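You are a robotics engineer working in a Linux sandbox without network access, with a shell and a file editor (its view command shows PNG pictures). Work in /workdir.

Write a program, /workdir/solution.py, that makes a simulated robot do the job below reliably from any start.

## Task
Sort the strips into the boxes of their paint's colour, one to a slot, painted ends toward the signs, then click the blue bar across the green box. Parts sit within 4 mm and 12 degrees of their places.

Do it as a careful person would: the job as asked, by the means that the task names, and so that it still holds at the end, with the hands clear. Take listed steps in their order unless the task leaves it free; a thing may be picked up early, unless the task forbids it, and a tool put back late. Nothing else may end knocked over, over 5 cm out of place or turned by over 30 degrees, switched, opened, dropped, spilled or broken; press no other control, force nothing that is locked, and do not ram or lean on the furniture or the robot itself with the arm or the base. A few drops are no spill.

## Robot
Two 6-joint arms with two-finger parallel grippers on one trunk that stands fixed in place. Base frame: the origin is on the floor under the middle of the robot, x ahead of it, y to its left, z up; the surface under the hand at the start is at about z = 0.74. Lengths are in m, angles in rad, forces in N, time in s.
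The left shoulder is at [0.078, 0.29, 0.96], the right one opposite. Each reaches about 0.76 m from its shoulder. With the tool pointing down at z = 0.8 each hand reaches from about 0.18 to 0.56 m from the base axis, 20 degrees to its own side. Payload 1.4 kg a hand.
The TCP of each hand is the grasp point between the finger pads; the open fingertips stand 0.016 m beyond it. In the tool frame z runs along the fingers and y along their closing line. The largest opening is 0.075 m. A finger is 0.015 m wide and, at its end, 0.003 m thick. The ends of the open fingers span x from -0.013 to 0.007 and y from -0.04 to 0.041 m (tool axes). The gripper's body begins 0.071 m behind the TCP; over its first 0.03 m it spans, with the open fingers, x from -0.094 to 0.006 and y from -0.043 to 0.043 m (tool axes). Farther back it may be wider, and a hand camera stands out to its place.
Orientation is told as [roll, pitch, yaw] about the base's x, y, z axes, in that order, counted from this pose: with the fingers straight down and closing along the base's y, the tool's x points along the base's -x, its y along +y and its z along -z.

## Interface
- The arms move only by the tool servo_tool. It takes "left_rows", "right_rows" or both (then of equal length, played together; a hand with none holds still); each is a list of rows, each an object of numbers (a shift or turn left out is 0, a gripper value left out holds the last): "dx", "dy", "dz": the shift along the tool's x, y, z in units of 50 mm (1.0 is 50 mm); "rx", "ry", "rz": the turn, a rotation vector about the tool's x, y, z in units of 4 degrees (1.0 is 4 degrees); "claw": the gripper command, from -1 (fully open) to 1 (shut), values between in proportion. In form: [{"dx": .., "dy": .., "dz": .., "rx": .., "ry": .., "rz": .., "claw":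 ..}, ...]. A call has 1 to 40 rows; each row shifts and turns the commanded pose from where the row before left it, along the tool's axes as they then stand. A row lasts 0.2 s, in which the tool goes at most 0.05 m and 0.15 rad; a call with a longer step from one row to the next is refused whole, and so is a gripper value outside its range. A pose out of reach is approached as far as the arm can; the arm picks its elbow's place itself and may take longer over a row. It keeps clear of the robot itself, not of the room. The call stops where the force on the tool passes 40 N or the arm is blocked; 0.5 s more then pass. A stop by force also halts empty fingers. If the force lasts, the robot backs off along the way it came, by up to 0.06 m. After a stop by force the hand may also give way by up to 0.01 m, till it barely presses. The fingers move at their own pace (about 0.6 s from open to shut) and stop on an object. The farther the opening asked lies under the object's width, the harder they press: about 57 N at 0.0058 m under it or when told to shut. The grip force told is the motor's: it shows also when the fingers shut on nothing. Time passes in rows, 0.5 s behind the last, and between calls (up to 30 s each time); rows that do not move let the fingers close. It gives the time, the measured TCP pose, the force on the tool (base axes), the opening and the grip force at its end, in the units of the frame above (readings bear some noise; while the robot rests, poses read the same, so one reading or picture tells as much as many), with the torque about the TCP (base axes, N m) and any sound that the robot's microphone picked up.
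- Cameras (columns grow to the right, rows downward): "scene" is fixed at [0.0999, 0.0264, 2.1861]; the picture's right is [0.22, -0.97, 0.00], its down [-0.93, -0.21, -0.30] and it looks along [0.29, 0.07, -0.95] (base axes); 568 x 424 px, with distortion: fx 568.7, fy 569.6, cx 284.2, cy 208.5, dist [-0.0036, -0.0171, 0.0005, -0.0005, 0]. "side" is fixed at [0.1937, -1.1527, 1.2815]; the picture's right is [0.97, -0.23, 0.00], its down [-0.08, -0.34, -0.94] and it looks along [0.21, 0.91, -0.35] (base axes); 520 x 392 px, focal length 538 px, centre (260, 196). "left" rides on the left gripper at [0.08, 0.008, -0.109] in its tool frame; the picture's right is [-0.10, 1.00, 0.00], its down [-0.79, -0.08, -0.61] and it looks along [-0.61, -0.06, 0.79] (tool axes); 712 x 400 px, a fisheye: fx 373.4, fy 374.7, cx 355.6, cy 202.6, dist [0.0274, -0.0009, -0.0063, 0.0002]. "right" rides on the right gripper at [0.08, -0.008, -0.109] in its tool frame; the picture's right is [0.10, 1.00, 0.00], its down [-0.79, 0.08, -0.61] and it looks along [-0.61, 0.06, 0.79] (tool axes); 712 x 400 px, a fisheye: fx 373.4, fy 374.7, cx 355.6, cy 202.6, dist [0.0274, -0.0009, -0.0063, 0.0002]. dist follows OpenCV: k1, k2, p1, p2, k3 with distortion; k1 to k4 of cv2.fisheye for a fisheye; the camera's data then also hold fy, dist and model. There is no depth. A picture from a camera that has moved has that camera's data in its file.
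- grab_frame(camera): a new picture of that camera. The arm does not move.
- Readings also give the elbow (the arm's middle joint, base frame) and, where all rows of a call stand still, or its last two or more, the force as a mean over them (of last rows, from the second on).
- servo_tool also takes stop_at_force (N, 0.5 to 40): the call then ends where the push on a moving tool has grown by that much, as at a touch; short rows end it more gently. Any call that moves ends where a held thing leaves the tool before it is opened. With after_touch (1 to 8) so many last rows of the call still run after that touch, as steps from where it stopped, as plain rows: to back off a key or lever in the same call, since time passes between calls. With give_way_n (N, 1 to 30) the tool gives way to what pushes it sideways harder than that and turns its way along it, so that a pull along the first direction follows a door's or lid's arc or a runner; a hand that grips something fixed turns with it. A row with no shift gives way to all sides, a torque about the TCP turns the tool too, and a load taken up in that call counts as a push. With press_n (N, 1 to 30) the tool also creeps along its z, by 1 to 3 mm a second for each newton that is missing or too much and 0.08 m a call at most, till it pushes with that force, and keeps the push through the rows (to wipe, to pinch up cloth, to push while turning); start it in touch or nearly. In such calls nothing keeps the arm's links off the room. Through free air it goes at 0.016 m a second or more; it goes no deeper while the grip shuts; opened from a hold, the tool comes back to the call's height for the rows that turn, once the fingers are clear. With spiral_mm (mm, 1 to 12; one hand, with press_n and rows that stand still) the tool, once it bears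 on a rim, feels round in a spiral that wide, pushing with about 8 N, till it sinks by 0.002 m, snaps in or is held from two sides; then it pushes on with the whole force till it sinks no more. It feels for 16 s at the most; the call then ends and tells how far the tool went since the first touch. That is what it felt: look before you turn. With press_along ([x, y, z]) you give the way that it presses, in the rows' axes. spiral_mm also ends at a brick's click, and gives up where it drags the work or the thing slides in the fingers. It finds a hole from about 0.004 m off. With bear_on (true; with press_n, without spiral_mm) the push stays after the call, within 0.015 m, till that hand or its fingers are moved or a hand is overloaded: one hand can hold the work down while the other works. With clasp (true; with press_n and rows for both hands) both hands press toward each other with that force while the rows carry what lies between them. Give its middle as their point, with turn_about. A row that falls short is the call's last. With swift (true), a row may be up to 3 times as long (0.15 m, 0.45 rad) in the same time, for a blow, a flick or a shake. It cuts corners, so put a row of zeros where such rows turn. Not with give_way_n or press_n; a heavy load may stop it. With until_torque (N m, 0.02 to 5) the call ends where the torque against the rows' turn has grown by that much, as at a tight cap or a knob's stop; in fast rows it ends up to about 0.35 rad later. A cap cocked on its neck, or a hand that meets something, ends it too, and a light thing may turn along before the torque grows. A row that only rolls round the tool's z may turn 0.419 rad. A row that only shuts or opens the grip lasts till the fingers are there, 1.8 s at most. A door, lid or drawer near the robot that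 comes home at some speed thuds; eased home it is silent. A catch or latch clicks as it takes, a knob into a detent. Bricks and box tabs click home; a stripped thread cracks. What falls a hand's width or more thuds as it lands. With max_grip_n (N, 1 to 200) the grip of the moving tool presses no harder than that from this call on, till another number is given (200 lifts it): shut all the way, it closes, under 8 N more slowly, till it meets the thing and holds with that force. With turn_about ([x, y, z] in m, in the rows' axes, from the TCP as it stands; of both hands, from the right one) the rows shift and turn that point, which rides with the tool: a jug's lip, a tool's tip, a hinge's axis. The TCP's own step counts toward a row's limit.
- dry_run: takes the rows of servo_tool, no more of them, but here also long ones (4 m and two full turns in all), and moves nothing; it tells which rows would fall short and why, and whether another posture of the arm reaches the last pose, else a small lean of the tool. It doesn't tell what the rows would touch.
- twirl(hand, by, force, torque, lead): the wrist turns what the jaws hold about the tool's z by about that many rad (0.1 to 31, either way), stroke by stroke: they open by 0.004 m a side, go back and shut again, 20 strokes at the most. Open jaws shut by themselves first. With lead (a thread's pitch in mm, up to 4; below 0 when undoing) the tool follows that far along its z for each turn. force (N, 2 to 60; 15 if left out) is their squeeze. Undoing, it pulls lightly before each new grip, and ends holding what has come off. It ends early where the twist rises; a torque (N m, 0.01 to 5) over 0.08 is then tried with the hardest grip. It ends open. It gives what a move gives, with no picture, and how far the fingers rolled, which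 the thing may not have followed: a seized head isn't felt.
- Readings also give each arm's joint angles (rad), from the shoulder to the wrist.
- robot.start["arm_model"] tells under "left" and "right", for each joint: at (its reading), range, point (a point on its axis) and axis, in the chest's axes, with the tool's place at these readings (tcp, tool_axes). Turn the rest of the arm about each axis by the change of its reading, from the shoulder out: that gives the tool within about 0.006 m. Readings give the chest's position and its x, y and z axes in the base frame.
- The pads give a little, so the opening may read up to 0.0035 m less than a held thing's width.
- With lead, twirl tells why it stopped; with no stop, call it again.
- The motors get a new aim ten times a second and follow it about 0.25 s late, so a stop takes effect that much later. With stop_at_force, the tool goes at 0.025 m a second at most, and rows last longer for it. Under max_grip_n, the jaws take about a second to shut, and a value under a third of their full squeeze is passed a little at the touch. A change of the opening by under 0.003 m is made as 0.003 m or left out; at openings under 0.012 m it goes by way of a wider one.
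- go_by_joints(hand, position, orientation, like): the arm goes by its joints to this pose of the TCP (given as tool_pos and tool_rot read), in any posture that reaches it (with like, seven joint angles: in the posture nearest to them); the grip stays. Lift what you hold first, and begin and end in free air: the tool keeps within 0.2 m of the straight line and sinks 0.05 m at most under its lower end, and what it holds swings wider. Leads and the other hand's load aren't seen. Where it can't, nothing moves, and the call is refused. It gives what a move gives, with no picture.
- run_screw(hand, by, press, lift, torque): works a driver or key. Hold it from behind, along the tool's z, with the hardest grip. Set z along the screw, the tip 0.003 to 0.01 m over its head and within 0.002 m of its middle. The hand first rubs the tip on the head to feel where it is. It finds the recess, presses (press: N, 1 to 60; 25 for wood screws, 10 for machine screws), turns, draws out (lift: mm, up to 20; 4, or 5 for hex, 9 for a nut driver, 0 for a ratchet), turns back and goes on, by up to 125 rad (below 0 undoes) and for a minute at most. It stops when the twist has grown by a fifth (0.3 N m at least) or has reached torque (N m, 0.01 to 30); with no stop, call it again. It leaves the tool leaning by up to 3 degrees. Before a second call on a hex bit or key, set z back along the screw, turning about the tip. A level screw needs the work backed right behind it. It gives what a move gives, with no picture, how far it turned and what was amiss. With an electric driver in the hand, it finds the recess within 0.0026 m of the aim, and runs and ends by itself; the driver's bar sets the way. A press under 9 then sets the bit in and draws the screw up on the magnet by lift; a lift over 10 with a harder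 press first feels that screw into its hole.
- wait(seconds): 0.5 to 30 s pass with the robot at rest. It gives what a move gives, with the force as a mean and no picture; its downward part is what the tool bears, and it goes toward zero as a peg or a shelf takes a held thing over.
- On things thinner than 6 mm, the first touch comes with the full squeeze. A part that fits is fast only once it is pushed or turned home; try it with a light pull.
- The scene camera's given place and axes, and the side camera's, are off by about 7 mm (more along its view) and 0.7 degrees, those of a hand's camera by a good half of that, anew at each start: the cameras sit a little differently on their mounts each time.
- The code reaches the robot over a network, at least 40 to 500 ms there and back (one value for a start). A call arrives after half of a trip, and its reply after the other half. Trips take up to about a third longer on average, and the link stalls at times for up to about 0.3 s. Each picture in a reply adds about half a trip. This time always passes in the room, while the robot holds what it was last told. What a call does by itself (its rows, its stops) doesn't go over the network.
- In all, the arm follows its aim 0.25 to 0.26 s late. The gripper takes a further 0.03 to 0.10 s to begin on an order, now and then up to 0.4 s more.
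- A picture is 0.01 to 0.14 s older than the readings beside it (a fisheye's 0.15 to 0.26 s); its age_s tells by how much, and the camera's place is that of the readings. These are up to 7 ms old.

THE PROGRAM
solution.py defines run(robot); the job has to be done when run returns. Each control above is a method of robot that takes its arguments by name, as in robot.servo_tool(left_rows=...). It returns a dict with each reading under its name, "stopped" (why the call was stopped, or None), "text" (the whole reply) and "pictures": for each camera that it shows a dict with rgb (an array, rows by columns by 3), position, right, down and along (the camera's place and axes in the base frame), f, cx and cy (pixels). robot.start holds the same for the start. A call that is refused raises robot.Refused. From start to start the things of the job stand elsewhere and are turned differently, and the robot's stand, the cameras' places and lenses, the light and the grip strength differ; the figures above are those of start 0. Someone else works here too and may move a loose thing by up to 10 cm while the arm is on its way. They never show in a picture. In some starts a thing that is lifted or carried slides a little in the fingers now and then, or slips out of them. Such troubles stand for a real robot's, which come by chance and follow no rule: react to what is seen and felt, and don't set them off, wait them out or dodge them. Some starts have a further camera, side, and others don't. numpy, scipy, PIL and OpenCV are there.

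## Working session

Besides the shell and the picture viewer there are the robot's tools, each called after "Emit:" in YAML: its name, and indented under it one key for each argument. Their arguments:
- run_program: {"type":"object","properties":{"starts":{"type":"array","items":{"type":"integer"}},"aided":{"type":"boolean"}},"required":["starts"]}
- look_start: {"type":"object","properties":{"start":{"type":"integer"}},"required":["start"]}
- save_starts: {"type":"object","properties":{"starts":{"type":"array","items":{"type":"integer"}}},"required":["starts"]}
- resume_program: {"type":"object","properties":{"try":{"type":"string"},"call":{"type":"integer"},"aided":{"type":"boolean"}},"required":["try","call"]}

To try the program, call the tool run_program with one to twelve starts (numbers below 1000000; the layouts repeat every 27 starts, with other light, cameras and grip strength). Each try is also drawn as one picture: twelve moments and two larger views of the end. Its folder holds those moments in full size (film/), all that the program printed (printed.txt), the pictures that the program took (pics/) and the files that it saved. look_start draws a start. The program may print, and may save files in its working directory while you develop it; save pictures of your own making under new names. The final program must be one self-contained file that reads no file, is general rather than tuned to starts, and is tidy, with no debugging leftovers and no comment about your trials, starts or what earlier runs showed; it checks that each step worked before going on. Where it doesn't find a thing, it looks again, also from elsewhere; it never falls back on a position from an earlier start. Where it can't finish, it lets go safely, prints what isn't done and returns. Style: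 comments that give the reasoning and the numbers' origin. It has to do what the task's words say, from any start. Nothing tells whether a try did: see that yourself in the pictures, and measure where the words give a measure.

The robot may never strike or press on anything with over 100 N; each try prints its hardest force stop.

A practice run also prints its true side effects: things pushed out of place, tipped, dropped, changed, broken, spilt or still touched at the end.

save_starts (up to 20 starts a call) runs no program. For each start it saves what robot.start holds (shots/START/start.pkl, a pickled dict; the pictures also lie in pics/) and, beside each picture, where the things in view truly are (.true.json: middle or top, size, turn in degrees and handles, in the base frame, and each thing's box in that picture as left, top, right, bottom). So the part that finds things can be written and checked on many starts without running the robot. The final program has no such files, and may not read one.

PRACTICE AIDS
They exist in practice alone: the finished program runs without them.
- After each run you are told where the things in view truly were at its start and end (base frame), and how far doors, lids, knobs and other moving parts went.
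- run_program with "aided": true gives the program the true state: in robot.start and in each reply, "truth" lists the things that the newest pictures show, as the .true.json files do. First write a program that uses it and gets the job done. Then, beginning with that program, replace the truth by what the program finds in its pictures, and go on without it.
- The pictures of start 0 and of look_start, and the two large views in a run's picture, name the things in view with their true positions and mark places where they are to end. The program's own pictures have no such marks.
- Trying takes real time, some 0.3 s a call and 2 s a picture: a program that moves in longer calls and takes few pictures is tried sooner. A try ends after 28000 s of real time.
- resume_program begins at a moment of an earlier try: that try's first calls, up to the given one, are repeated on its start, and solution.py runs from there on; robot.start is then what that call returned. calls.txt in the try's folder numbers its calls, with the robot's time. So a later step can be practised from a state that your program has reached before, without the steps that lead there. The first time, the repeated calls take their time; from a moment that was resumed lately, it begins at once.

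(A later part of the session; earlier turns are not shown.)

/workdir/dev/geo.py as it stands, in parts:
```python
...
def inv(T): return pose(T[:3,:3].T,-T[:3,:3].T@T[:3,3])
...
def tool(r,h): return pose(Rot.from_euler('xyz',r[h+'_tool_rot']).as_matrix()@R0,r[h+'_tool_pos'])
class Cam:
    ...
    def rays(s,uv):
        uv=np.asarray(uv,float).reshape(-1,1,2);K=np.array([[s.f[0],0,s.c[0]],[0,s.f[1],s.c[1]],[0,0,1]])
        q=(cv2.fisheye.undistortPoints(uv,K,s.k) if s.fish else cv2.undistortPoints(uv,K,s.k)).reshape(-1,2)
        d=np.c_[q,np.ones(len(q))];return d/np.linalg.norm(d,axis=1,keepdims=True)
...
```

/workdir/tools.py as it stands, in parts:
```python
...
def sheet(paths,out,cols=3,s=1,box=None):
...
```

```bash
cd /workdir; cat dev/trk.py; cat dev/ba.py; cat tools.py
```

```text
from geo import *
class Model:
    def __init__(s,counts=None):
        s.rows=[];s.solids=[];s.counts=[];s.fixed=counts;s.tags=[]
    def line(s,a,b,inward=(0,0,0),w=1.,step=0.004,tag='',trim=0.0008):
        a,b=np.array(a,float),np.array(b,float);L=np.linalg.norm(b-a);d=(b-a)/L
        n=s.fixed[len(s.counts)] if s.fixed else max(1,int(round(L/step)));s.counts.append(n)
        t=trim+(np.arange(n)+.5)/n*(L-2*trim)
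        s.rows.append(np.c_[a+t[:,None]*d,np.tile(np.r_[d,inward,w],(n,1))]);s.tags+=[tag]*n
    def top(s,x0,x1,y0,y1,z,w=1.,step=0.004,tag='',sign=1,sides='xXyY'):
        if 'x' in sides:s.line((x0,y0,z),(x0,y1,z),(sign,0,0),w,step,tag)
        if 'X' in sides:s.line((x1,y0,z),(x1,y1,z),(-sign,0,0),w,step,tag)
        if 'y' in sides:s.line((x0,y0,z),(x1,y0,z),(0,sign,0),w,step,tag)
        if 'Y' in sides:s.line((x0,y1,z),(x1,y1,z),(0,-sign,0),w,step,tag)
    def block(s,x0,x1,y0,y1,z0,z1): s.solids.append([[x0,y0,z0],[x1,y1,z1]])
    def done(s):
        r=np.vstack(s.rows);s.P,s.D,s.S,s.W=r[:,:3],r[:,3:6],r[:,6:9],r[:,9];s.solids=np.array(s.solids).reshape(-1,2,3);s.tags=np.array(s.tags);return s
def hidden(P,eye,solids,shrink=0.0003):
    if not len(solids):return np.zeros(len(P),bool)
    d=eye-P;d=np.where(abs(d)<1e-9,1e-9,d)[:,None]
    a=(solids[None,:,0]+shrink-P[:,None])/d;b=(solids[None,:,1]-shrink-P[:,None])/d
    t0=np.minimum(a,b).max(2);t1=np.maximum(a,b).min(2)
    return ((t0<t1)&(t1>0)&(t0<1)).any(1)
def samp(img,uv):
    uv=uv.astype(np.float32);sh=uv.shape[:-1]
    u=uv.reshape(sh[0],-1,2)
    return cv2.remap(img,u[...,0],u[...,1],cv2.INTER_LINEAR,borderMode=cv2.BORDER_REPLICATE).reshape(sh+img.shape[2:])
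def visible(c,m,T,mask=None):
    Pc=apply(T,m.P);uv=c.proj(Pc);H,W=c.rgb.shape[:2]
    ok=(Pc[:,2]>0.02)&(uv[:,0]>3)&(uv[:,0]<W-4)&(uv[:,1]>3)&(uv[:,1]<H-4)
    i=np.nonzero(ok)[0]
    if mask is not None:i=i[~mask[uv[i,1].astype(int),uv[i,0].astype(int)]]
    i=i[~hidden(m.P[i],inv(T)[:3,3],m.solids)]
    return i
def normals(c,m,T,i):
    uv=c.proj(apply(T,m.P[i]));t=c.proj(apply(T,m.P[i]+1e-4*m.D[i]))-uv;t/=np.linalg.norm(t,axis=1,keepdims=True)+1e-12
    n=np.c_[-t[:,1],t[:,0]]
    sg=np.sign(((c.proj(apply(T,m.P[i]+1e-4*m.S[i]))-uv)*n).sum(1))*(abs(m.S[i]).sum(1)>0)
    return uv,t,n,sg
def profiles(c,uv,t,n,sg,R):
    if not hasattr(c,'img'):c.img=cv2.GaussianBlur(c.rgb.astype(np.float32),(0,0),0.5)
    s=np.arange(-R-1,R+1.01,0.5)
    v=sum(samp(c.img,uv[:,None]+s[None,:,None]*n[:,None]+k*t[:,None]) for k in(-1.2,0,1.2))/3
    g=(v[:,4:]-v[:,:-4])/2;V=v.max(2)
    e=np.linalg.norm(g,axis=2)/(V.mean(1,keepdims=True)+30)
    dv=(V[:,4:]-V[:,:-4])*sg[:,None]
    e=np.where(dv<0,0.25*e,e)
    return s[2:-2],e
def measure(c,m,T,R,mask=None,i=None):
    if i is None:i=visible(c,m,T,mask)
    uv,t,n,sg=normals(c,m,T,i)
    s,e=profiles(c,uv,t,n,sg,R)
    pk=np.zeros_like(e);pk[:,1:-1]=np.where((e[:,1:-1]>=e[:,:-2])&(e[:,1:-1]>e[:,2:]),e[:,1:-1],0)
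    k=np.argmax(np.sqrt(pk)*np.exp(-.5*(s/(0.7*R))**2),1).clip(1,len(s)-2);a=np.arange(len(i))
    l,mid,r=e[a,k-1],e[a,k],e[a,k+1]
    off=s[k]+0.25*np.clip((l-r)/np.minimum(l-2*mid+r,-1e-9),-1,1)
    w=m.W[i]*np.clip((pk[a,k]-0.015)/0.05,0,1)
    return i,uv+off[:,None]*n,n,w,off
def refine(c,m,T,Rs=(8,5,3,2,2),mask=None,prior=None):
    for R in Rs:
        i,q,n,w,off=measure(c,m,T,R,mask)
        for it in range(4):
            Pc=apply(T,m.P[i]);uv=c.proj(Pc);r=((uv-q)*n).sum(1)
            G=np.stack([((c.proj(Pc+1e-5*e)-uv)*n).sum(1)/1e-5 for e in np.eye(3)],1)
            J=np.c_[G,np.cross(Pc,G)]
            ww=w/(1+(r/(0.25*R))**2)
            H=(J*ww[:,None]).T@J+np.diag([1e3]*3+[1e2]*3)
            T=twist(-np.linalg.solve(H,(J*ww[:,None]).T@r))@T
    return T,(w*(abs(r)<1)).sum()/m.W[i].sum(),len(i)
def search(c,m,T,R=50,mask=None):
    """turn the camera about its x and y so that the edges agree best"""
    g=cv2.GaussianBlur(c.rgb.astype(np.float32),(0,0),1.5)
    gx=cv2.Sobel(g,-1,1,0)/8;gy=cv2.Sobel(g,-1,0,1)/8;V=g.max(2)+30
    E=np.stack([np.minimum(np.linalg.norm(gx*np.cos(a)+gy*np.sin(a),axis=2)/V,0.06) for a in np.arange(8)*np.pi/8])
    E=E-0.7*E.mean(0)
    i=visible(c,m,T,mask)[::3];uv,t,n,sg=normals(c,m,T,i)
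    b=np.round(np.arctan2(n[:,1],n[:,0])/(np.pi/8)).astype(int)%8
    Pc=apply(T,m.P[i]);a=np.arange(-R,R+1,2.5)/c.f[0];best=[]
    H,W=V.shape
    ax,ay=[x.ravel() for x in np.meshgrid(a,a)]
    for rz in(-0.06,-0.03,0,0.03,0.06):
        Rm=Rot.from_rotvec(np.c_[ax,ay,0*ax+rz]).as_matrix()
        q=c.proj(np.einsum('kij,nj->kni',Rm,Pc)).round().astype(int)
        sc=(E[b,q[...,1].clip(0,H-1),q[...,0].clip(0,W-1)]*m.W[i]).sum(1)
        k=sc.argmax();best.append((sc[k],pose(Rm[k])@T))
    return [b[1] for b in sorted(best,key=lambda b:-b[0])]
def draw(c,m,T,mask=None,s=2.5,im=None,col=(255,0,255)):
    if im is None:im=cv2.resize(np.ascontiguousarray(c.rgb[...,::-1]),None,fx=s,fy=s,interpolation=cv2.INTER_CUBIC)
    i=visible(c,m,T,mask)
    for u in (c.proj(apply(T,m.P[i]))+.5)*s-.5: cv2.circle(im,(int(u[0]*16),int(u[1]*16)),20,col,-1,cv2.LINE_AA,4)
    return im
BOX=dict(a=.0905,ai=.0878,wo=.0100,wi=.007,go=.011,gi=.007,yc=.163,h=.0343,f=.0044,pz=.002,cx=.056,ct=.0043,tz=.0234,m=.0029,nw=.0115,nb=.0105,nz=.0268,px=.1045,py=.219,p=.022,sw=.0424,sz=.0594,sx=.0906,hg=.0343,ycr=.163)
def boxes(q,counts=None):
    m=Model(counts);q=type('q',(),q);p=q.p
    for yc,n in((q.yc,4),(0,8),(-q.ycr,4)):
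        o=n*p/2+(q.go if n==8 else q.wo);w=n*p/2+(q.gi if n==8 else q.wi);h=q.hg if n==8 else q.h
        m.top(-q.a,q.a,yc-o,yc+o,h,sides='xX',tag='ro');m.top(-q.ai,q.ai,yc-w,yc+w,h,sign=-1,sides='xX',tag='ri')
        for x0,x1,z in(((-q.ai,-q.nw,h),(-q.nb,q.nb,q.nz),(q.nw,q.ai,h)) if n==8 else((-q.ai,q.ai,h),)):
            m.top(x0,x1,yc-o,yc+o,z,sides='yY',tag='ro');m.top(x0,x1,yc-w,yc+w,z,sign=-1,sides='yY',tag='ri')
            m.block(x0,x1,yc-o,yc-w,0,z);m.block(x0,x1,yc+w,yc+o,0,z)
        m.block(-q.a,-q.ai,yc-o,yc+o,0,h);m.block(q.ai,q.a,yc-o,yc+o,0,h);m.block(-q.a,q.a,yc-o,yc+o,0,q.f)
        m.top(-q.a,q.a,yc-o,yc+o,q.pz,sign=0,w=.5,tag='foot')
        m.top(-q.ai,q.ai,yc-w,yc+w,q.f,w=.3,tag='floor')
        ys=yc+(np.arange(n)-(n-1)/2)*p
        for x in(-q.cx,q.cx):
            m.line((x-q.ct,yc-w,q.f),(x-q.ct,yc+w,q.f),(-1,0,0),.3,tag='floor');m.line((x+q.ct,yc-w,q.f),(x+q.ct,yc+w,q.f),(1,0,0),.3,tag='floor')
            m.block(x-q.ct,x+q.ct,yc-w,yc+w,0,q.tz-.004)
            for y0,y1 in zip(np.r_[yc-w,ys+q.m],np.r_[ys-q.m,yc+w]):
                m.top(x-q.ct,x+q.ct,y0,y1,q.tz,sides='xX',tag='tooth');m.top(x-q.ct,x+q.ct,y0,y1,q.tz,sides='yY',step=.003,tag='mouth')
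        m.line((q.sx,yc-q.sw,q.sz),(q.sx,yc+q.sw,q.sz),w=.3,tag='sign')
        for y in(yc-q.sw,yc+q.sw):m.line((q.sx,y,h),(q.sx,y,q.sz),w=.3,tag='sign')
        m.block(q.sx,q.sx+.002,yc-q.sw,yc+q.sw,h,q.sz)
    m.top(-q.px,q.px,-q.py,q.py,q.pz,w=.5,tag='plate')
    return m.done()
from scipy.ndimage import gaussian_filter1d
def jac(c,Pc,n):
    uv=c.proj(Pc);G=np.stack([((c.proj(Pc+1e-5*e)-uv)*n).sum(1)/1e-5 for e in np.eye(3)],1)
    return np.c_[G,np.cross(Pc,G)]
def wide(c,m,T,mask=None,sp=0.005,sr=0.02,K=150,R=30,N=700,seed=0):
    rng=np.random.default_rng(seed)
    i=visible(c,m,T,mask)
    if len(i)>N:i=rng.choice(i,N,replace=False)
    uv,t,n,sg=normals(c,m,T,i);s,e=profiles(c,uv,t,n,sg,R)
    pk=np.zeros_like(e);pk[:,1:-1]=np.where((e[:,1:-1]>=e[:,:-2])&(e[:,1:-1]>e[:,2:]),np.clip((e[:,1:-1]-0.015)/0.05,0,1),0)
    Pc=apply(T,m.P[i]);J=jac(c,Pc,n);w=m.W[i]
    Pi=np.diag([1/sp**2]*3+[1/sr**2]*3)
    d=rng.normal(size=(K,6))*np.r_[[sp]*3,[sr]*3];d[0]=0
    ctr=Pc.mean(0);d[1::2,:3]-=np.cross(d[1::2,3:],ctr)
    H=np.linalg.inv((J*w[:,None]).T@J+Pi);a=np.arange(len(i))
    for sig in(3,2,1.2):
        Lg=np.log(gaussian_filter1d(pk,2*sig,axis=1,mode='constant')*(2*sig*2.5)+0.25);g=np.gradient(Lg,0.5,axis=1)*sig*sig
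        for it in range(8):
            k=np.clip(np.round((d@J.T+R)*2).astype(int),0,len(s)-1)
            d=d+2*(g[a,k]*w)@J@H
    k=np.clip(np.round((d@J.T+R)*2).astype(int),0,len(s)-1)
    sc=(Lg[a,k]*w).sum(1)
    return twist(d[sc.argmax()])@T
def classes(rgb):
    v=cv2.GaussianBlur(rgb.astype(np.float32),(0,0),0.6)
    mx=v.max(2);grey=(mx-v.min(2)<0.25*mx)&(mx>30)&(mx<200)
    g=np.median(v[grey],0);v=v*(g.mean()/g)
    h,s,b=cv2.split(cv2.cvtColor((v/255).astype(np.float32),cv2.COLOR_RGB2HSV));h=(h+60)%360-60
    lit=b>0.07
    return dict(yellow=(h>38)&(h<68)&(s>.55)&lit,green=(h>95)&(h<165)&(s>.3)&lit,red=(h>-20)&(h<9)&(s>.55)&lit,
        brown=(h>2)&(h<32)&(s>.22)&(s<.65)&lit&(b<.65),blue=(h>205)&(h<245)&(s>.42)&lit)
PATCH=dict(boxes=(.765,[('yellow',.09,.109,.217),('green',.09,-.098,.098),('red',.09,-.217,-.109)]),
  rack=(.75,[('brown',.09,-.09,.09)]),bar=(.755,[('blue',.1,-.01,.01)]))
def coarse(c,Tc,kind,yaws,area=(.15,.95,-.75,.8),mask=None,res=.003):
    z,parts=PATCH[kind]
    xs=np.arange(area[0],area[1],res);ys=np.arange(area[2],area[3],res);X,Y=np.meshgrid(xs,ys,indexing='ij')
    Pc=apply(inv(Tc),np.stack([X,Y,0*X+z],-1));uv=c.proj(Pc).astype(np.float32);uv[Pc[...,2]<.02]=-9
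    cl=classes(c.rgb);maps={}
    for p in parts:
        a=cl[p[0]].astype(np.float32)
        maps[p[0]]=cv2.remap(a,uv[...,0],uv[...,1],cv2.INTER_LINEAR)
    r=int(max(np.hypot(p[1]+.02,max(abs(p[2]),abs(p[3]))+.02) for p in parts)/res);g=np.arange(-r,r+1)*res;U,V=np.meshgrid(g,g,indexing='ij')
    best=None;allsc=[]
    for yaw in yaws:
        x=U*np.cos(yaw)+V*np.sin(yaw);y=V*np.cos(yaw)-U*np.sin(yaw);sc=0
        for name,a,y0,y1 in parts:
            d=np.maximum(abs(x)-a,np.maximum(y0-y,y-y1));k=np.clip(.5-d/res,0,1)
            k=(2*k-np.clip(.5-(d-.02)/res,0,1))/k.sum()
            sc=sc+cv2.filter2D(maps[name],-1,k.astype(np.float32),borderType=cv2.BORDER_CONSTANT)/len(parts)
        i,j=np.unravel_index(sc.argmax(),sc.shape)
        if best is None or sc[i,j]>best[0]:best=(sc[i,j],xs[i],ys[j],yaw)
    return best
from trk import *
from scipy.optimize import least_squares
def bundle(make,q,free,views,Rs=(5,3,2,2)):
    """views: list of [cam,T,mask]"""
    q=dict(q)
    for R in Rs:
        m=make(q);cn=m.counts
        obs=[measure(c,m,T,R,mask) for c,T,mask in views]
        for it in range(3):
            m=make(q,cn);dP=[]
            for k in free:
                q2=dict(q);q2[k]+=1e-5;dP.append((make(q2,cn).P-m.P)/1e-5)
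            dP=np.array(dP);nf=len(free);N=nf+6*len(views);H=np.zeros((N,N));g=np.zeros(N);rr=[]
            for v,((c,T,mask),(i,qq,n,w,off)) in enumerate(zip(views,obs)):
                Pc=apply(T,m.P[i]);uv=c.proj(Pc);r=((uv-qq)*n).sum(1)
                G=np.stack([((c.proj(Pc+1e-5*e)-uv)*n).sum(1)/1e-5 for e in np.eye(3)],1)
                J=np.zeros((len(i),N));J[:,nf+6*v:nf+6*v+6]=np.c_[G,np.cross(Pc,G)]
                J[:,:nf]=np.einsum('knj,nj->nk',dP[:,i],G@T[:3,:3])
                ww=w/(1+(r/(0.25*R))**2);H+=(J*ww[:,None]).T@J;g+=(J*ww[:,None]).T@r;rr.append(np.median(abs(r[w>.2])))
            H+=np.eye(N)*1e2;d=-np.linalg.solve(H,g)
            for j,k in enumerate(free):q[k]+=d[j]
            for v in range(len(views)):views[v][1]=twist(d[nf+6*v:nf+6*v+6])@views[v][1]
        print(R,{k:round(q[k]*1000,2) for k in free},np.round(rr,2))
    return q
def greymask(c):
    v=c.rgb.astype(float);mx=v.max(2);mn=v.min(2)
    g=((mx-mn)<0.45*mx)&(mx<90)
    reg=np.zeros(g.shape,np.uint8)
    cv2.fillPoly(reg,[np.array([[250,135],[290,135],[300,290],[430,290],[430,125],[480,125],[640,300],[640,400],[100,400],[100,300]])],1)
    g=cv2.morphologyEx((g&(reg>0)).astype(np.uint8),cv2.MORPH_OPEN,np.ones((5,5)))
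    return cv2.dilate(g,np.ones((9,9)))>0
import cv2, numpy as np, pickle, json
def up(path, out, box=None, s=3):
    im=cv2.imread(path)
    if box: im=im[box[1]:box[3], box[0]:box[2]]
    cv2.imwrite(out, cv2.resize(im,None,fx=s,fy=s,interpolation=cv2.INTER_CUBIC))
def sheet(paths,out,cols=3,s=1,box=None):
    ims=[cv2.imread(p) if isinstance(p,str) else p for p in paths]
    if box: ims=[im[box[1]:box[3], box[0]:box[2]] for im in ims]
    ims=[cv2.resize(i,None,fx=s,fy=s,interpolation=cv2.INTER_CUBIC if s>=1 else cv2.INTER_AREA) for i in ims]
    h=max(i.shape[0] for i in ims); w=max(i.shape[1] for i in ims)
    rows=(len(ims)+cols-1)//cols
    o=np.zeros((rows*h,cols*w,3),np.uint8)
    for k,i in enumerate(ims):
        o[k//cols*h:k//cols*h+i.shape[0],k%cols*w:k%cols*w+i.shape[1]]=i
    cv2.imwrite(out,o)
```

View /workdir/start0/pics/000_scene.png

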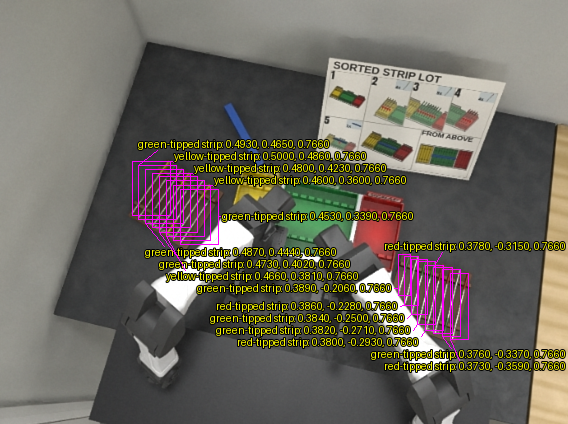

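```bash
cd /workdir; cat solution.py | tail -80; cat > /tmp/a.py <<'E'
import pickle,sys
sys.path.insert(0,'/workdir');from tools import *
L=pickle.load(open('runs/005_start2/log.pkl','rb'))
for i,e in enumerate(L): print(i,e['tag'],e.get('cam'),e.get('aim',[None])[0] if e.get('aim') else None)
ims=[e['pic']['rgb'][...,::-1].copy() for e in L if e.get('cam')=='left']
sheet(ims,'v/a.png',4,0.7)
E
python /tmp/a.py
```

```text
        brown=(h>2)&(h<32)&(s>.22)&(s<.65)&lit&(b<.65),blue=(h>205)&(h<245)&(s>.42)&lit)
PATCH=dict(boxes=(.765,[('yellow',.09,.109,.217),('green',.09,-.098,.098),('red',.09,-.217,-.109)]),
  rack=(.75,[('brown',.09,-.09,.09)]),bar=(.755,[('blue',.1,-.01,.01)]))
def coarse(c,Tc,kind,yaws,area=(.15,.95,-.75,.8),mask=None,res=.003):
    z,parts=PATCH[kind]
    xs=np.arange(area[0],area[1],res);ys=np.arange(area[2],area[3],res);X,Y=np.meshgrid(xs,ys,indexing='ij')
    Pc=apply(inv(Tc),np.stack([X,Y,0*X+z],-1));uv=c.proj(Pc).astype(np.float32);uv[Pc[...,2]<.02]=-9
    cl=classes(c.rgb);maps={}
    for p in parts:
        a=cl[p[0]].astype(np.float32)
        maps[p[0]]=cv2.remap(a,uv[...,0],uv[...,1],cv2.INTER_LINEAR)
    r=int(max(np.hypot(p[1]+.02,max(abs(p[2]),abs(p[3]))+.02) for p in parts)/res);g=np.arange(-r,r+1)*res;U,V=np.meshgrid(g,g,indexing='ij')
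    best=None;allsc=[]
    for yaw in yaws:
        x=U*np.cos(yaw)+V*np.sin(yaw);y=V*np.cos(yaw)-U*np.sin(yaw);sc=0
        for name,a,y0,y1 in parts:
            d=np.maximum(abs(x)-a,np.maximum(y0-y,y-y1));k=np.clip(.5-d/res,0,1)
            k=(2*k-np.clip(.5-(d-.02)/res,0,1))/k.sum()
            sc=sc+cv2.filter2D(maps[name],-1,k.astype(np.float32),borderType=cv2.BORDER_CONSTANT)/len(parts)
        i,j=np.unravel_index(sc.argmax(),sc.shape)
        if best is None or sc[i,j]>best[0]:best=(sc[i,j],xs[i],ys[j],yaw)
    return best
import numpy as np, time, pickle, cv2
from scipy.spatial.transform import Rotation as Rot
np.set_printoptions(precision=4,suppress=True,linewidth=200)
R0=np.diag([-1.,1,-1])
def rot(rpy): return Rot.from_euler('xyz',rpy).as_matrix()@R0
LOG=[]
class B:
    def __init__(s,robot):
        s.robot=robot;st=robot.start;s.r=st
        s.cmd={h:(np.array(st[h+'_tool_pos']),rot(st[h+'_tool_rot'])) for h in('left','right')}
        LOG.append(dict(tag='start',r=st))
    def go(s,h,p,rpy,claw=None,v=0.03,hold=1,**kw):
        p0,Ra=s.cmd[h];Rb=rot(rpy);p=np.array(p,float)
        rv=Rot.from_matrix(Ra.T@Rb).as_rotvec()
        n=int(max(1,np.ceil(np.linalg.norm(p-p0)/v),np.ceil(np.linalg.norm(rv)/0.12)))
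        rows=[];R=Ra
        for i in range(n):
            d=R.T@(p-p0)/n/0.05;w=np.degrees(rv/n)/4
            r=dict(dx=d[0],dy=d[1],dz=d[2],rx=w[0],ry=w[1],rz=w[2])
            if claw is not None:r['claw']=claw
            rows.append({k:float(x) for k,x in r.items()});R=R@Rot.from_rotvec(rv/n).as_matrix()
        rows+=[{'dx':0.}]*hold
        r=s.robot.servo_tool(**{h+'_rows':rows},**kw)
        s.cmd[h]=(p,Rb);s.r=r
        print('GO',h,p,np.array(rpy),'->',r[h+'_tool_pos'],r[h+'_tool_rot'],r[h+'_force'],r[h+'_opening'],r['stopped'],'t',r['time'])
        return r
    def grab(s,c,tag=''):
        r=s.robot.grab_frame(camera=c)
        LOG.append(dict(tag=tag,cam=c,pic=r['pictures'][c],r={k:v for k,v in s.r.items() if k!='pictures'},truth=r.get('truth')))
        return r
    def save(s): pickle.dump(LOG,open('log.pkl','wb'))
def run(robot):
    b=B(robot);go=b.go
    go('right',[0.25,-0.46,0.98],[0,0,0]);go('left',[0.25,0.46,0.98],[0,0,0])
    c=Cam(b.grab('scene','scene')['pictures']['scene'])
    bx=coarse(c,c.T,'boxes',np.radians(np.arange(-10,11,2)));rk={'left':coarse(c,c.T,'rack',np.radians(np.arange(-45,45,3)),(.2,.8,0,.75)),'right':coarse(c,c.T,'rack',np.radians(np.arange(-45,45,3)),(.2,.8,-.7,0))};bar=coarse(c,c.T,'bar',np.radians(np.arange(-90,90,3)))
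    LOG.append(dict(tag='coarse',bx=bx,rk=rk,bar=bar))
    for h,sg in(('left',1),('right',-1)):
        def L(p,rpy,w=None,tag=''):
            go(h,p,rpy,claw=None if w is None else 1-2*w/75,hold=4 if w is not None else 2);b.grab(h,tag);LOG[-1]['aim']=b.cmd[h]
        x,y=bx[1:3]
        L([x-.10,y+sg*.03,.88],[0,-.25,0],tag='box')
        for w in(75,50,25,12,0):L([x-.04,y+sg*.02,.835],[0,-.25,0],w,'finger')
        L([x-.04,y+sg*.16,.835],[0,-.25,0],0,'finger')
        L([x-.04,y+sg*.16,.835],[0,-.25,0],14,'finger')
        L([x-.06,y+sg*.06,.835],[0,-.0,0],75,'box')
        L([x-.06,y+sg*.10,.835],[0,-.25,-sg*1.2],75,'box')
        _,x,y,a=rk[h];u=np.array([np.cos(a),np.sin(a)]);v=np.array([-u[1],u[0]]);p=np.array([x,y])
        L([*(p-.07*u),.86],[0,-.25,a],75,'rack')
        L([*(p-.04*u+.05*v),.815],[0,-.25,a],14,'rack')
        L([*(p-.04*u-.05*v),.815],[0,-.25,a],14,'rack')
        L([*(p-.04*u),.83],[0,-.25,a+sg*.8],75,'rack')
        if h=='left':
            _,x,y,a=bar
            d=np.array([x-.06,y-.3]);az=np.arctan2(d[1],d[0]);d=d/np.linalg.norm(d)*min(.54,np.linalg.norm(d)-.05)
            L([.06+d[0],.3+d[1],.88],[0,-.3,az],75,'bar')
        go(h,[0.25,sg*0.46,0.98],[0,0,0])
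    b.save()
0 start None None
1 scene scene None
2 coarse None None
3 box left [0.404 0.078 0.88 ]
4 finger left [0.464 0.068 0.835]
5 finger left [0.464 0.068 0.835]
6 finger left [0.464 0.068 0.835]
7 finger left [0.464 0.068 0.835]
8 finger left [0.464 0.068 0.835]
9 finger left [0.464 0.208 0.835]
10 finger left [0.464 0.208 0.835]
11 box left [0.444 0.108 0.835]
12 box left [0.444 0.148 0.835]
13 rack left [0.34642604 0.35336881 0.86      ]
14 rack left [0.35950689 0.41019215 0.815     ]
15 rack left [0.39040859 0.31508649 0.815     ]
16 rack left [0.37495774 0.36263932 0.83      ]
17 bar left [0.59840942 0.34141611 0.88      ]
18 box right [0.404 0.018 0.88 ]
19 finger right [0.464 0.028 0.835]
20 finger right [0.464 0.028 0.835]
21 finger right [0.464 0.028 0.835]
22 finger right [0.464 0.028 0.835]
23 finger right [0.464 0.028 0.835]
24 finger right [ 0.464 -0.112  0.835]
25 finger right [ 0.464 -0.112  0.835]
26 box right [ 0.444 -0.012  0.835]
27 box right [ 0.444 -0.052  0.835]
28 rack right [ 0.41286182 -0.31495041  0.86      ]
29 rack right [ 0.43467074 -0.26087296  0.815     ]
30 rack right [ 0.45031419 -0.3596418   0.815     ]
31 rack right [ 0.44249247 -0.31025738  0.83      ]
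```

View /workdir/v/a.png

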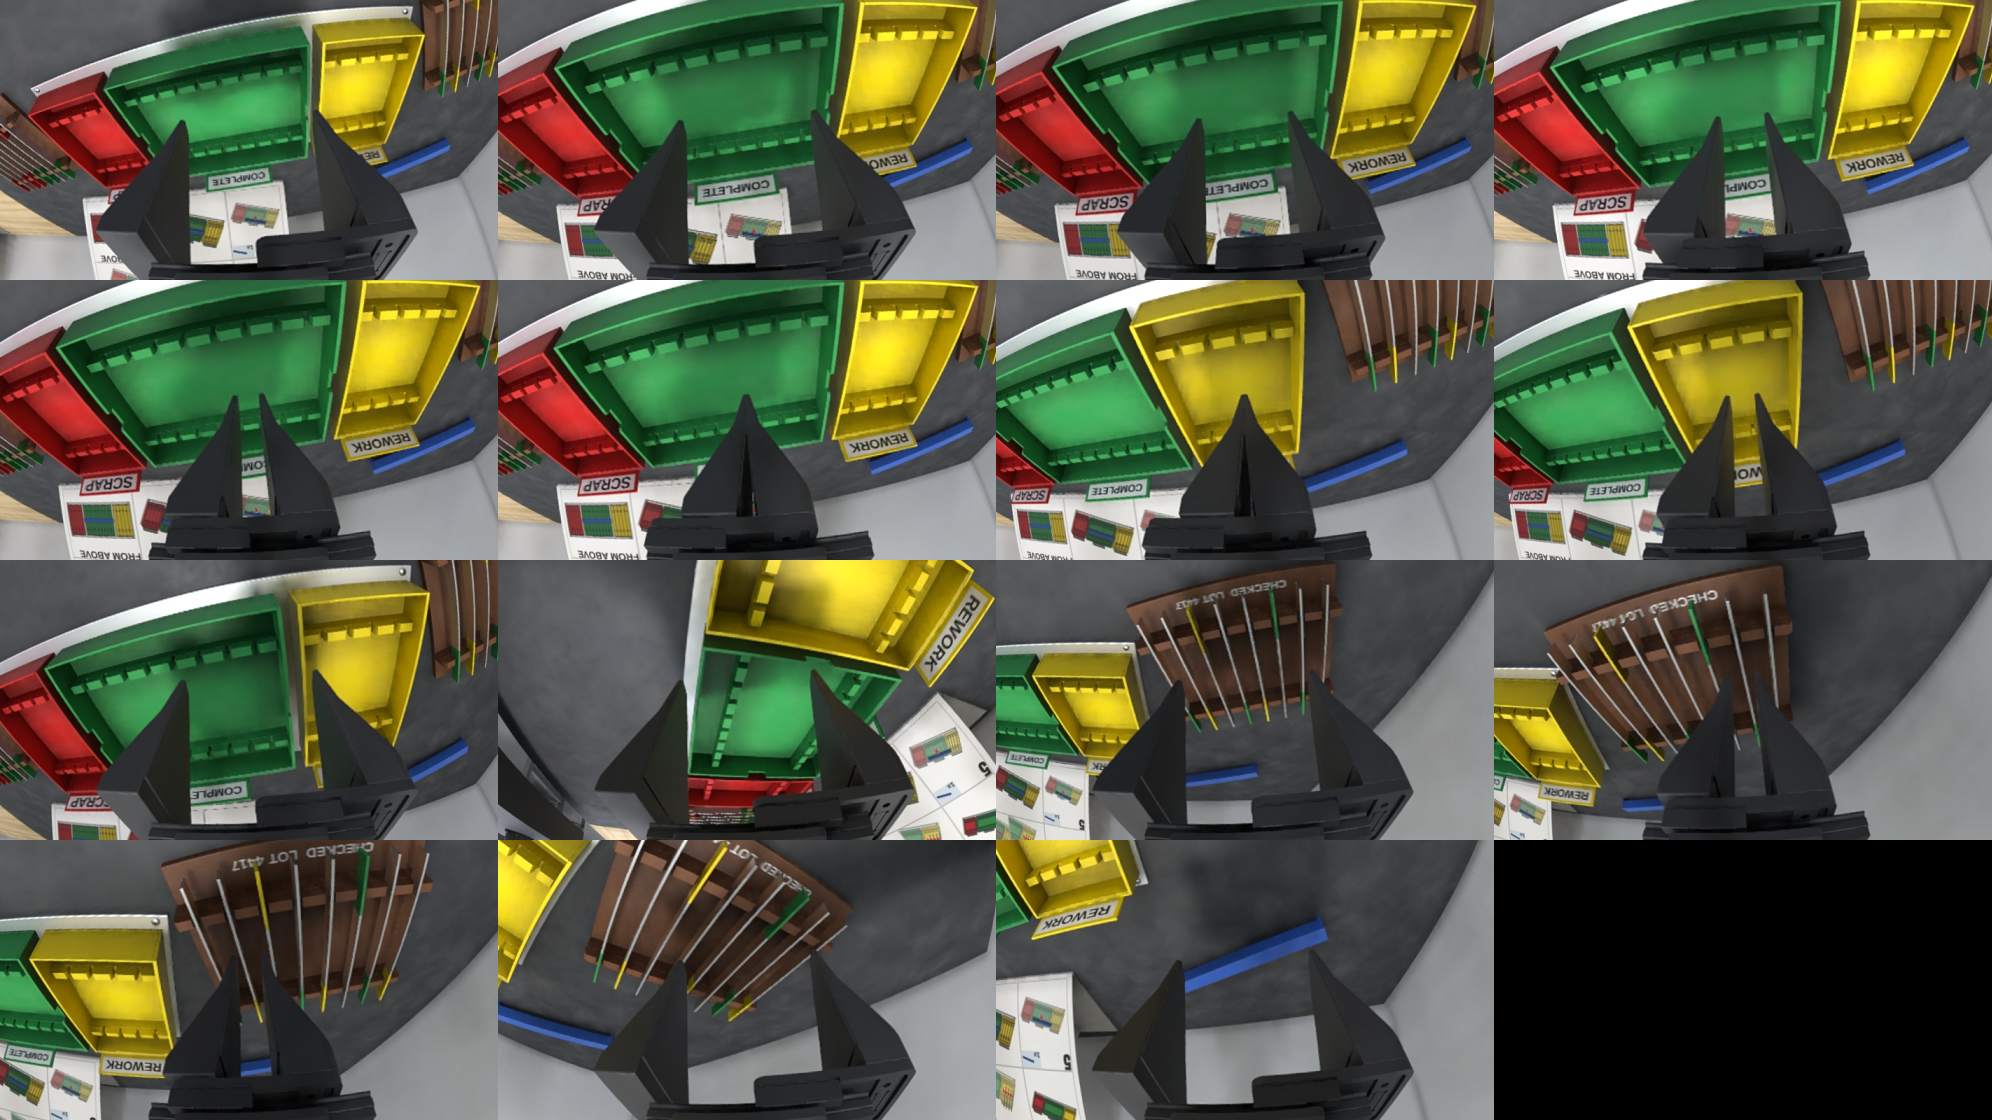

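```bash
cd /workdir; cat > /tmp/a.py <<'E'
import pickle,sys
sys.path.insert(0,'/workdir');from tools import *
L=pickle.load(open('runs/005_start2/log.pkl','rb'))
def g(e): return (255*(e['pic']['rgb'][...,::-1]/255.)**0.55).astype(np.uint8)
sheet([g(L[4])[150:400,120:620]],'v/a.png',1,4)
print(L[4]['r']['left_opening'],[L[i]['r']['left_opening'] for i in range(4,11)])
print({k:v for k,v in L[4]['pic'].items() if k!='rgb'})
E
python /tmp/a.py
```

```text
0.075 [0.075, 0.0499, 0.025, 0.012, 0.0, 0.0, 0.0141]
{'position': array([0.3583, 0.0753, 0.9221]), 'right': array([0.0877, 0.9958, 0.0258]), 'down': array([ 0.614 , -0.0744,  0.7858]), 'along': array([ 0.7844, -0.0531, -0.6179]), 'f': 373.4, 'cx': 355.6, 'cy': 202.6, 'fy': 374.7, 'dist': array([ 0.0274, -0.0009, -0.0063,  0.0002]), 'model': 'fisheye', 'age_s': 0.204}
```

View /workdir/v/a.png

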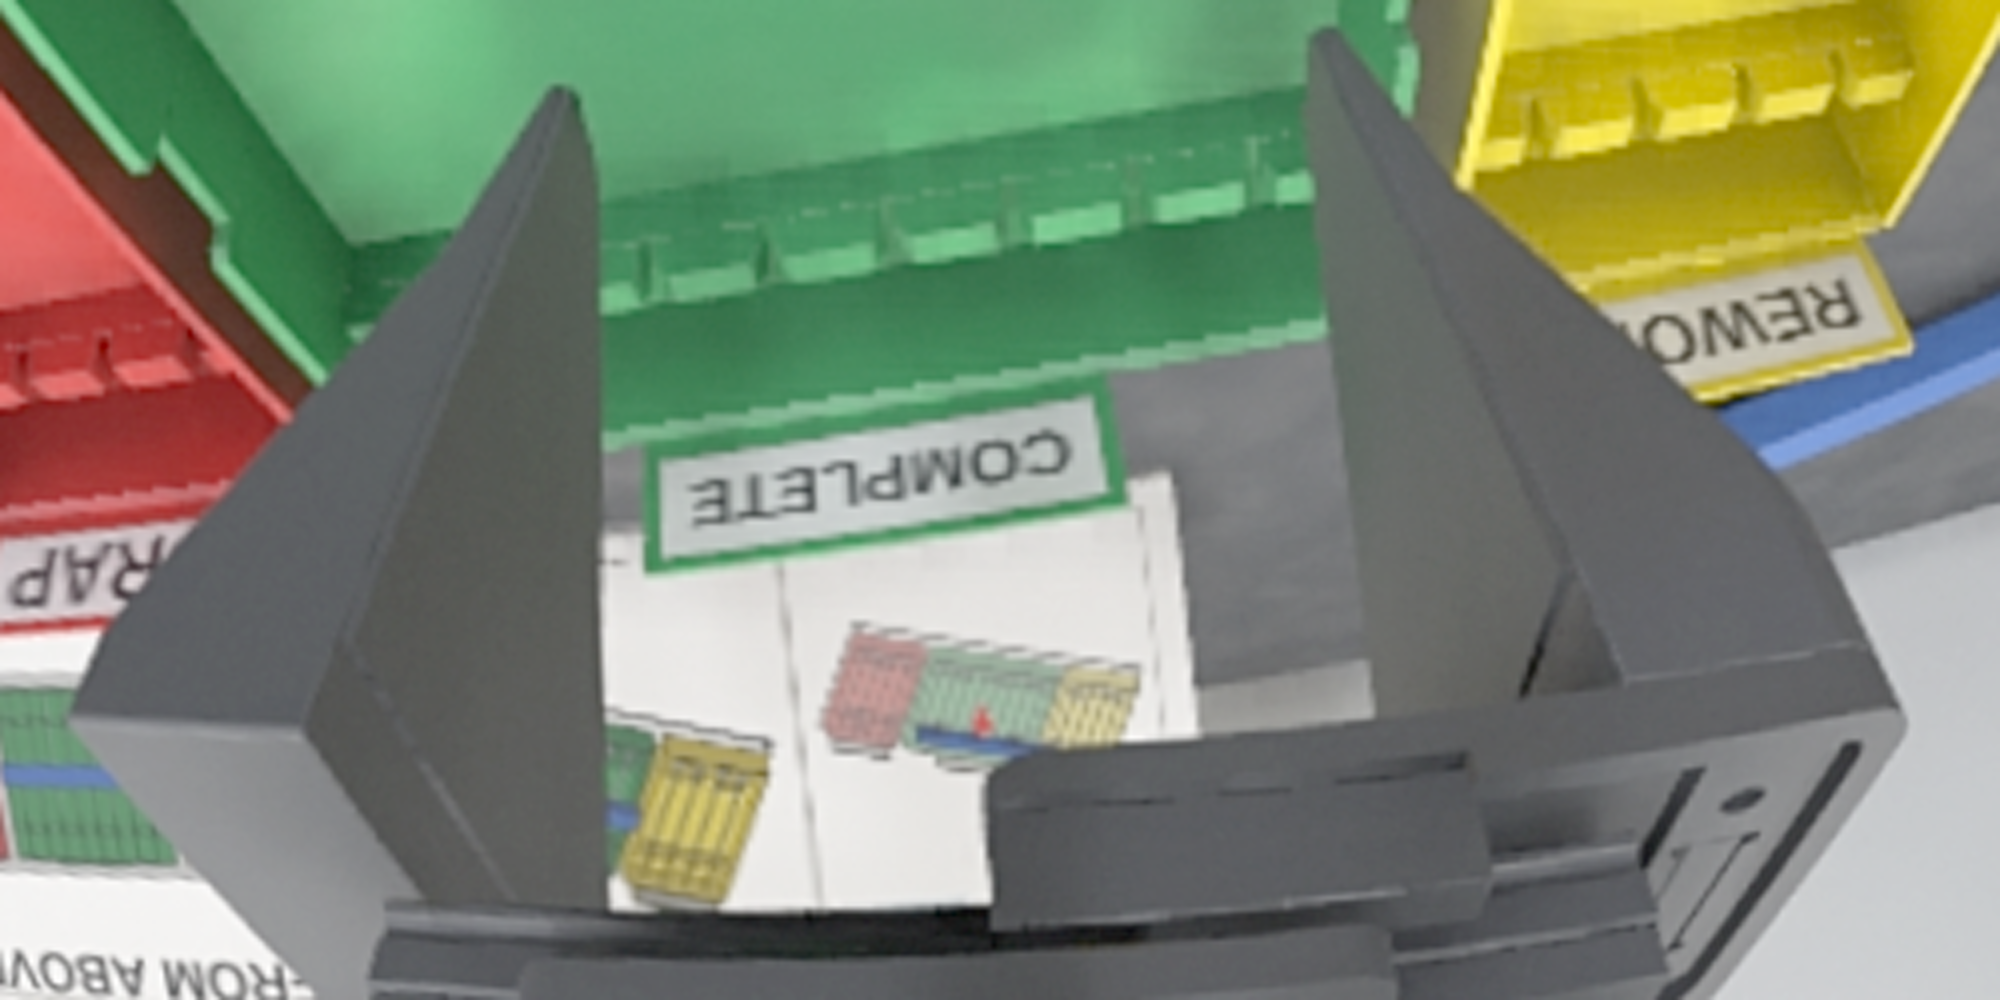

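```bash
cd /workdir/dev; cat > fing0.py <<'E'
from ba import *
import sys;sys.path.insert(0,'..');from tools import sheet
L=pickle.load(open('../runs/005_start2/log.pkl','rb'))
e=L[4];c=Cam(e['pic']);M=inv(tool(e['r'],'left'))@c.T;print(M)
def bp(uv,y):
    d=c.rays((np.array(uv)+.5)/4-.5+[120,150])@M[:3,:3].T;return M[:3,3]+d*((y-M[1,3])/d[:,1])[:,None]
A=bp([(560,85),(575,95),(595,170),(608,900),(555,120),(345,640),(303,728)],-.0375);B=bp([(1322,28),(1310,40),(1310,130),(1373,715),(1335,70),(1575,570),(1622,680)],.0375)
print(np.c_[A,B]*1000)
# triangulate by symmetry
def tri(a,b):
    d=c.rays((np.array([a,b])+.5)/4-.5+[120,150])@M[:3,:3].T
    s=(d[0,0]*d[1,0]+d[0,2]*d[1,2])/(d[1,0]**2+d[1,2]**2);k=.075/(s*d[1,1]-d[0,1]);return M[:3,3]+k*d[0],M[:3,3]+k*s*d[1]
for a,b in(((560,85),(1322,28)),((575,95),(1310,40)),((595,170),(1310,130)),((345,640),(1575,570)),((303,728),(1622,680))):print(np.array(tri(a,b)).ravel()*1000)
def g(e): return (255*(e['pic']['rgb'][...,::-1]/255.)**0.55).astype(np.uint8)
L1=pickle.load(open('../runs/005_start6/log.pkl','rb'))
sheet([g(L[k])[130:400,220:500] for k in(6,9,10)]+[g(L1[k])[130:400,220:500] for k in(21,24,25)],'../v/a.png',3,2.4)
E
python fing0.py
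```

```text
[[-0.0962 -0.7877 -0.6085  0.0797]
 [ 0.9954 -0.075  -0.0602  0.0078]
 [ 0.0017 -0.6114  0.7913 -0.1091]
 [ 0.      0.      0.      1.    ]]
[[  5.8294 -37.5     11.998    3.1289  37.5     15.4252]
 [  2.3938 -37.5     15.4099  -1.3327  37.5     20.4877]
 [ -6.8101 -37.5     15.1006 -11.0864  37.5     18.3188]
 [-50.0363 -37.5    -44.7166 -46.0777  37.5    -30.6121]
 [  4.3803 -37.5      8.0184   2.2188  37.5      9.1544]
 [  8.5225 -37.5    -56.1927  11.7341  37.5    -58.6459]
 [ 10.058  -37.5    -64.001   12.864   37.5    -67.219 ]]
[  4.9502 -38.0385  13.4386   4.5155  36.9615  13.1712]
[  1.1126 -38.2499  17.4725   0.7108  36.7501  17.2212]
[ -7.9441 -38.0931  16.7279  -9.2758  36.9069  15.7786]
[  9.8453 -36.6591 -57.1753   9.8121  38.3409 -57.2201]
[ 11.4603 -36.589  -64.9083  10.8163  38.411  -65.9369]
```

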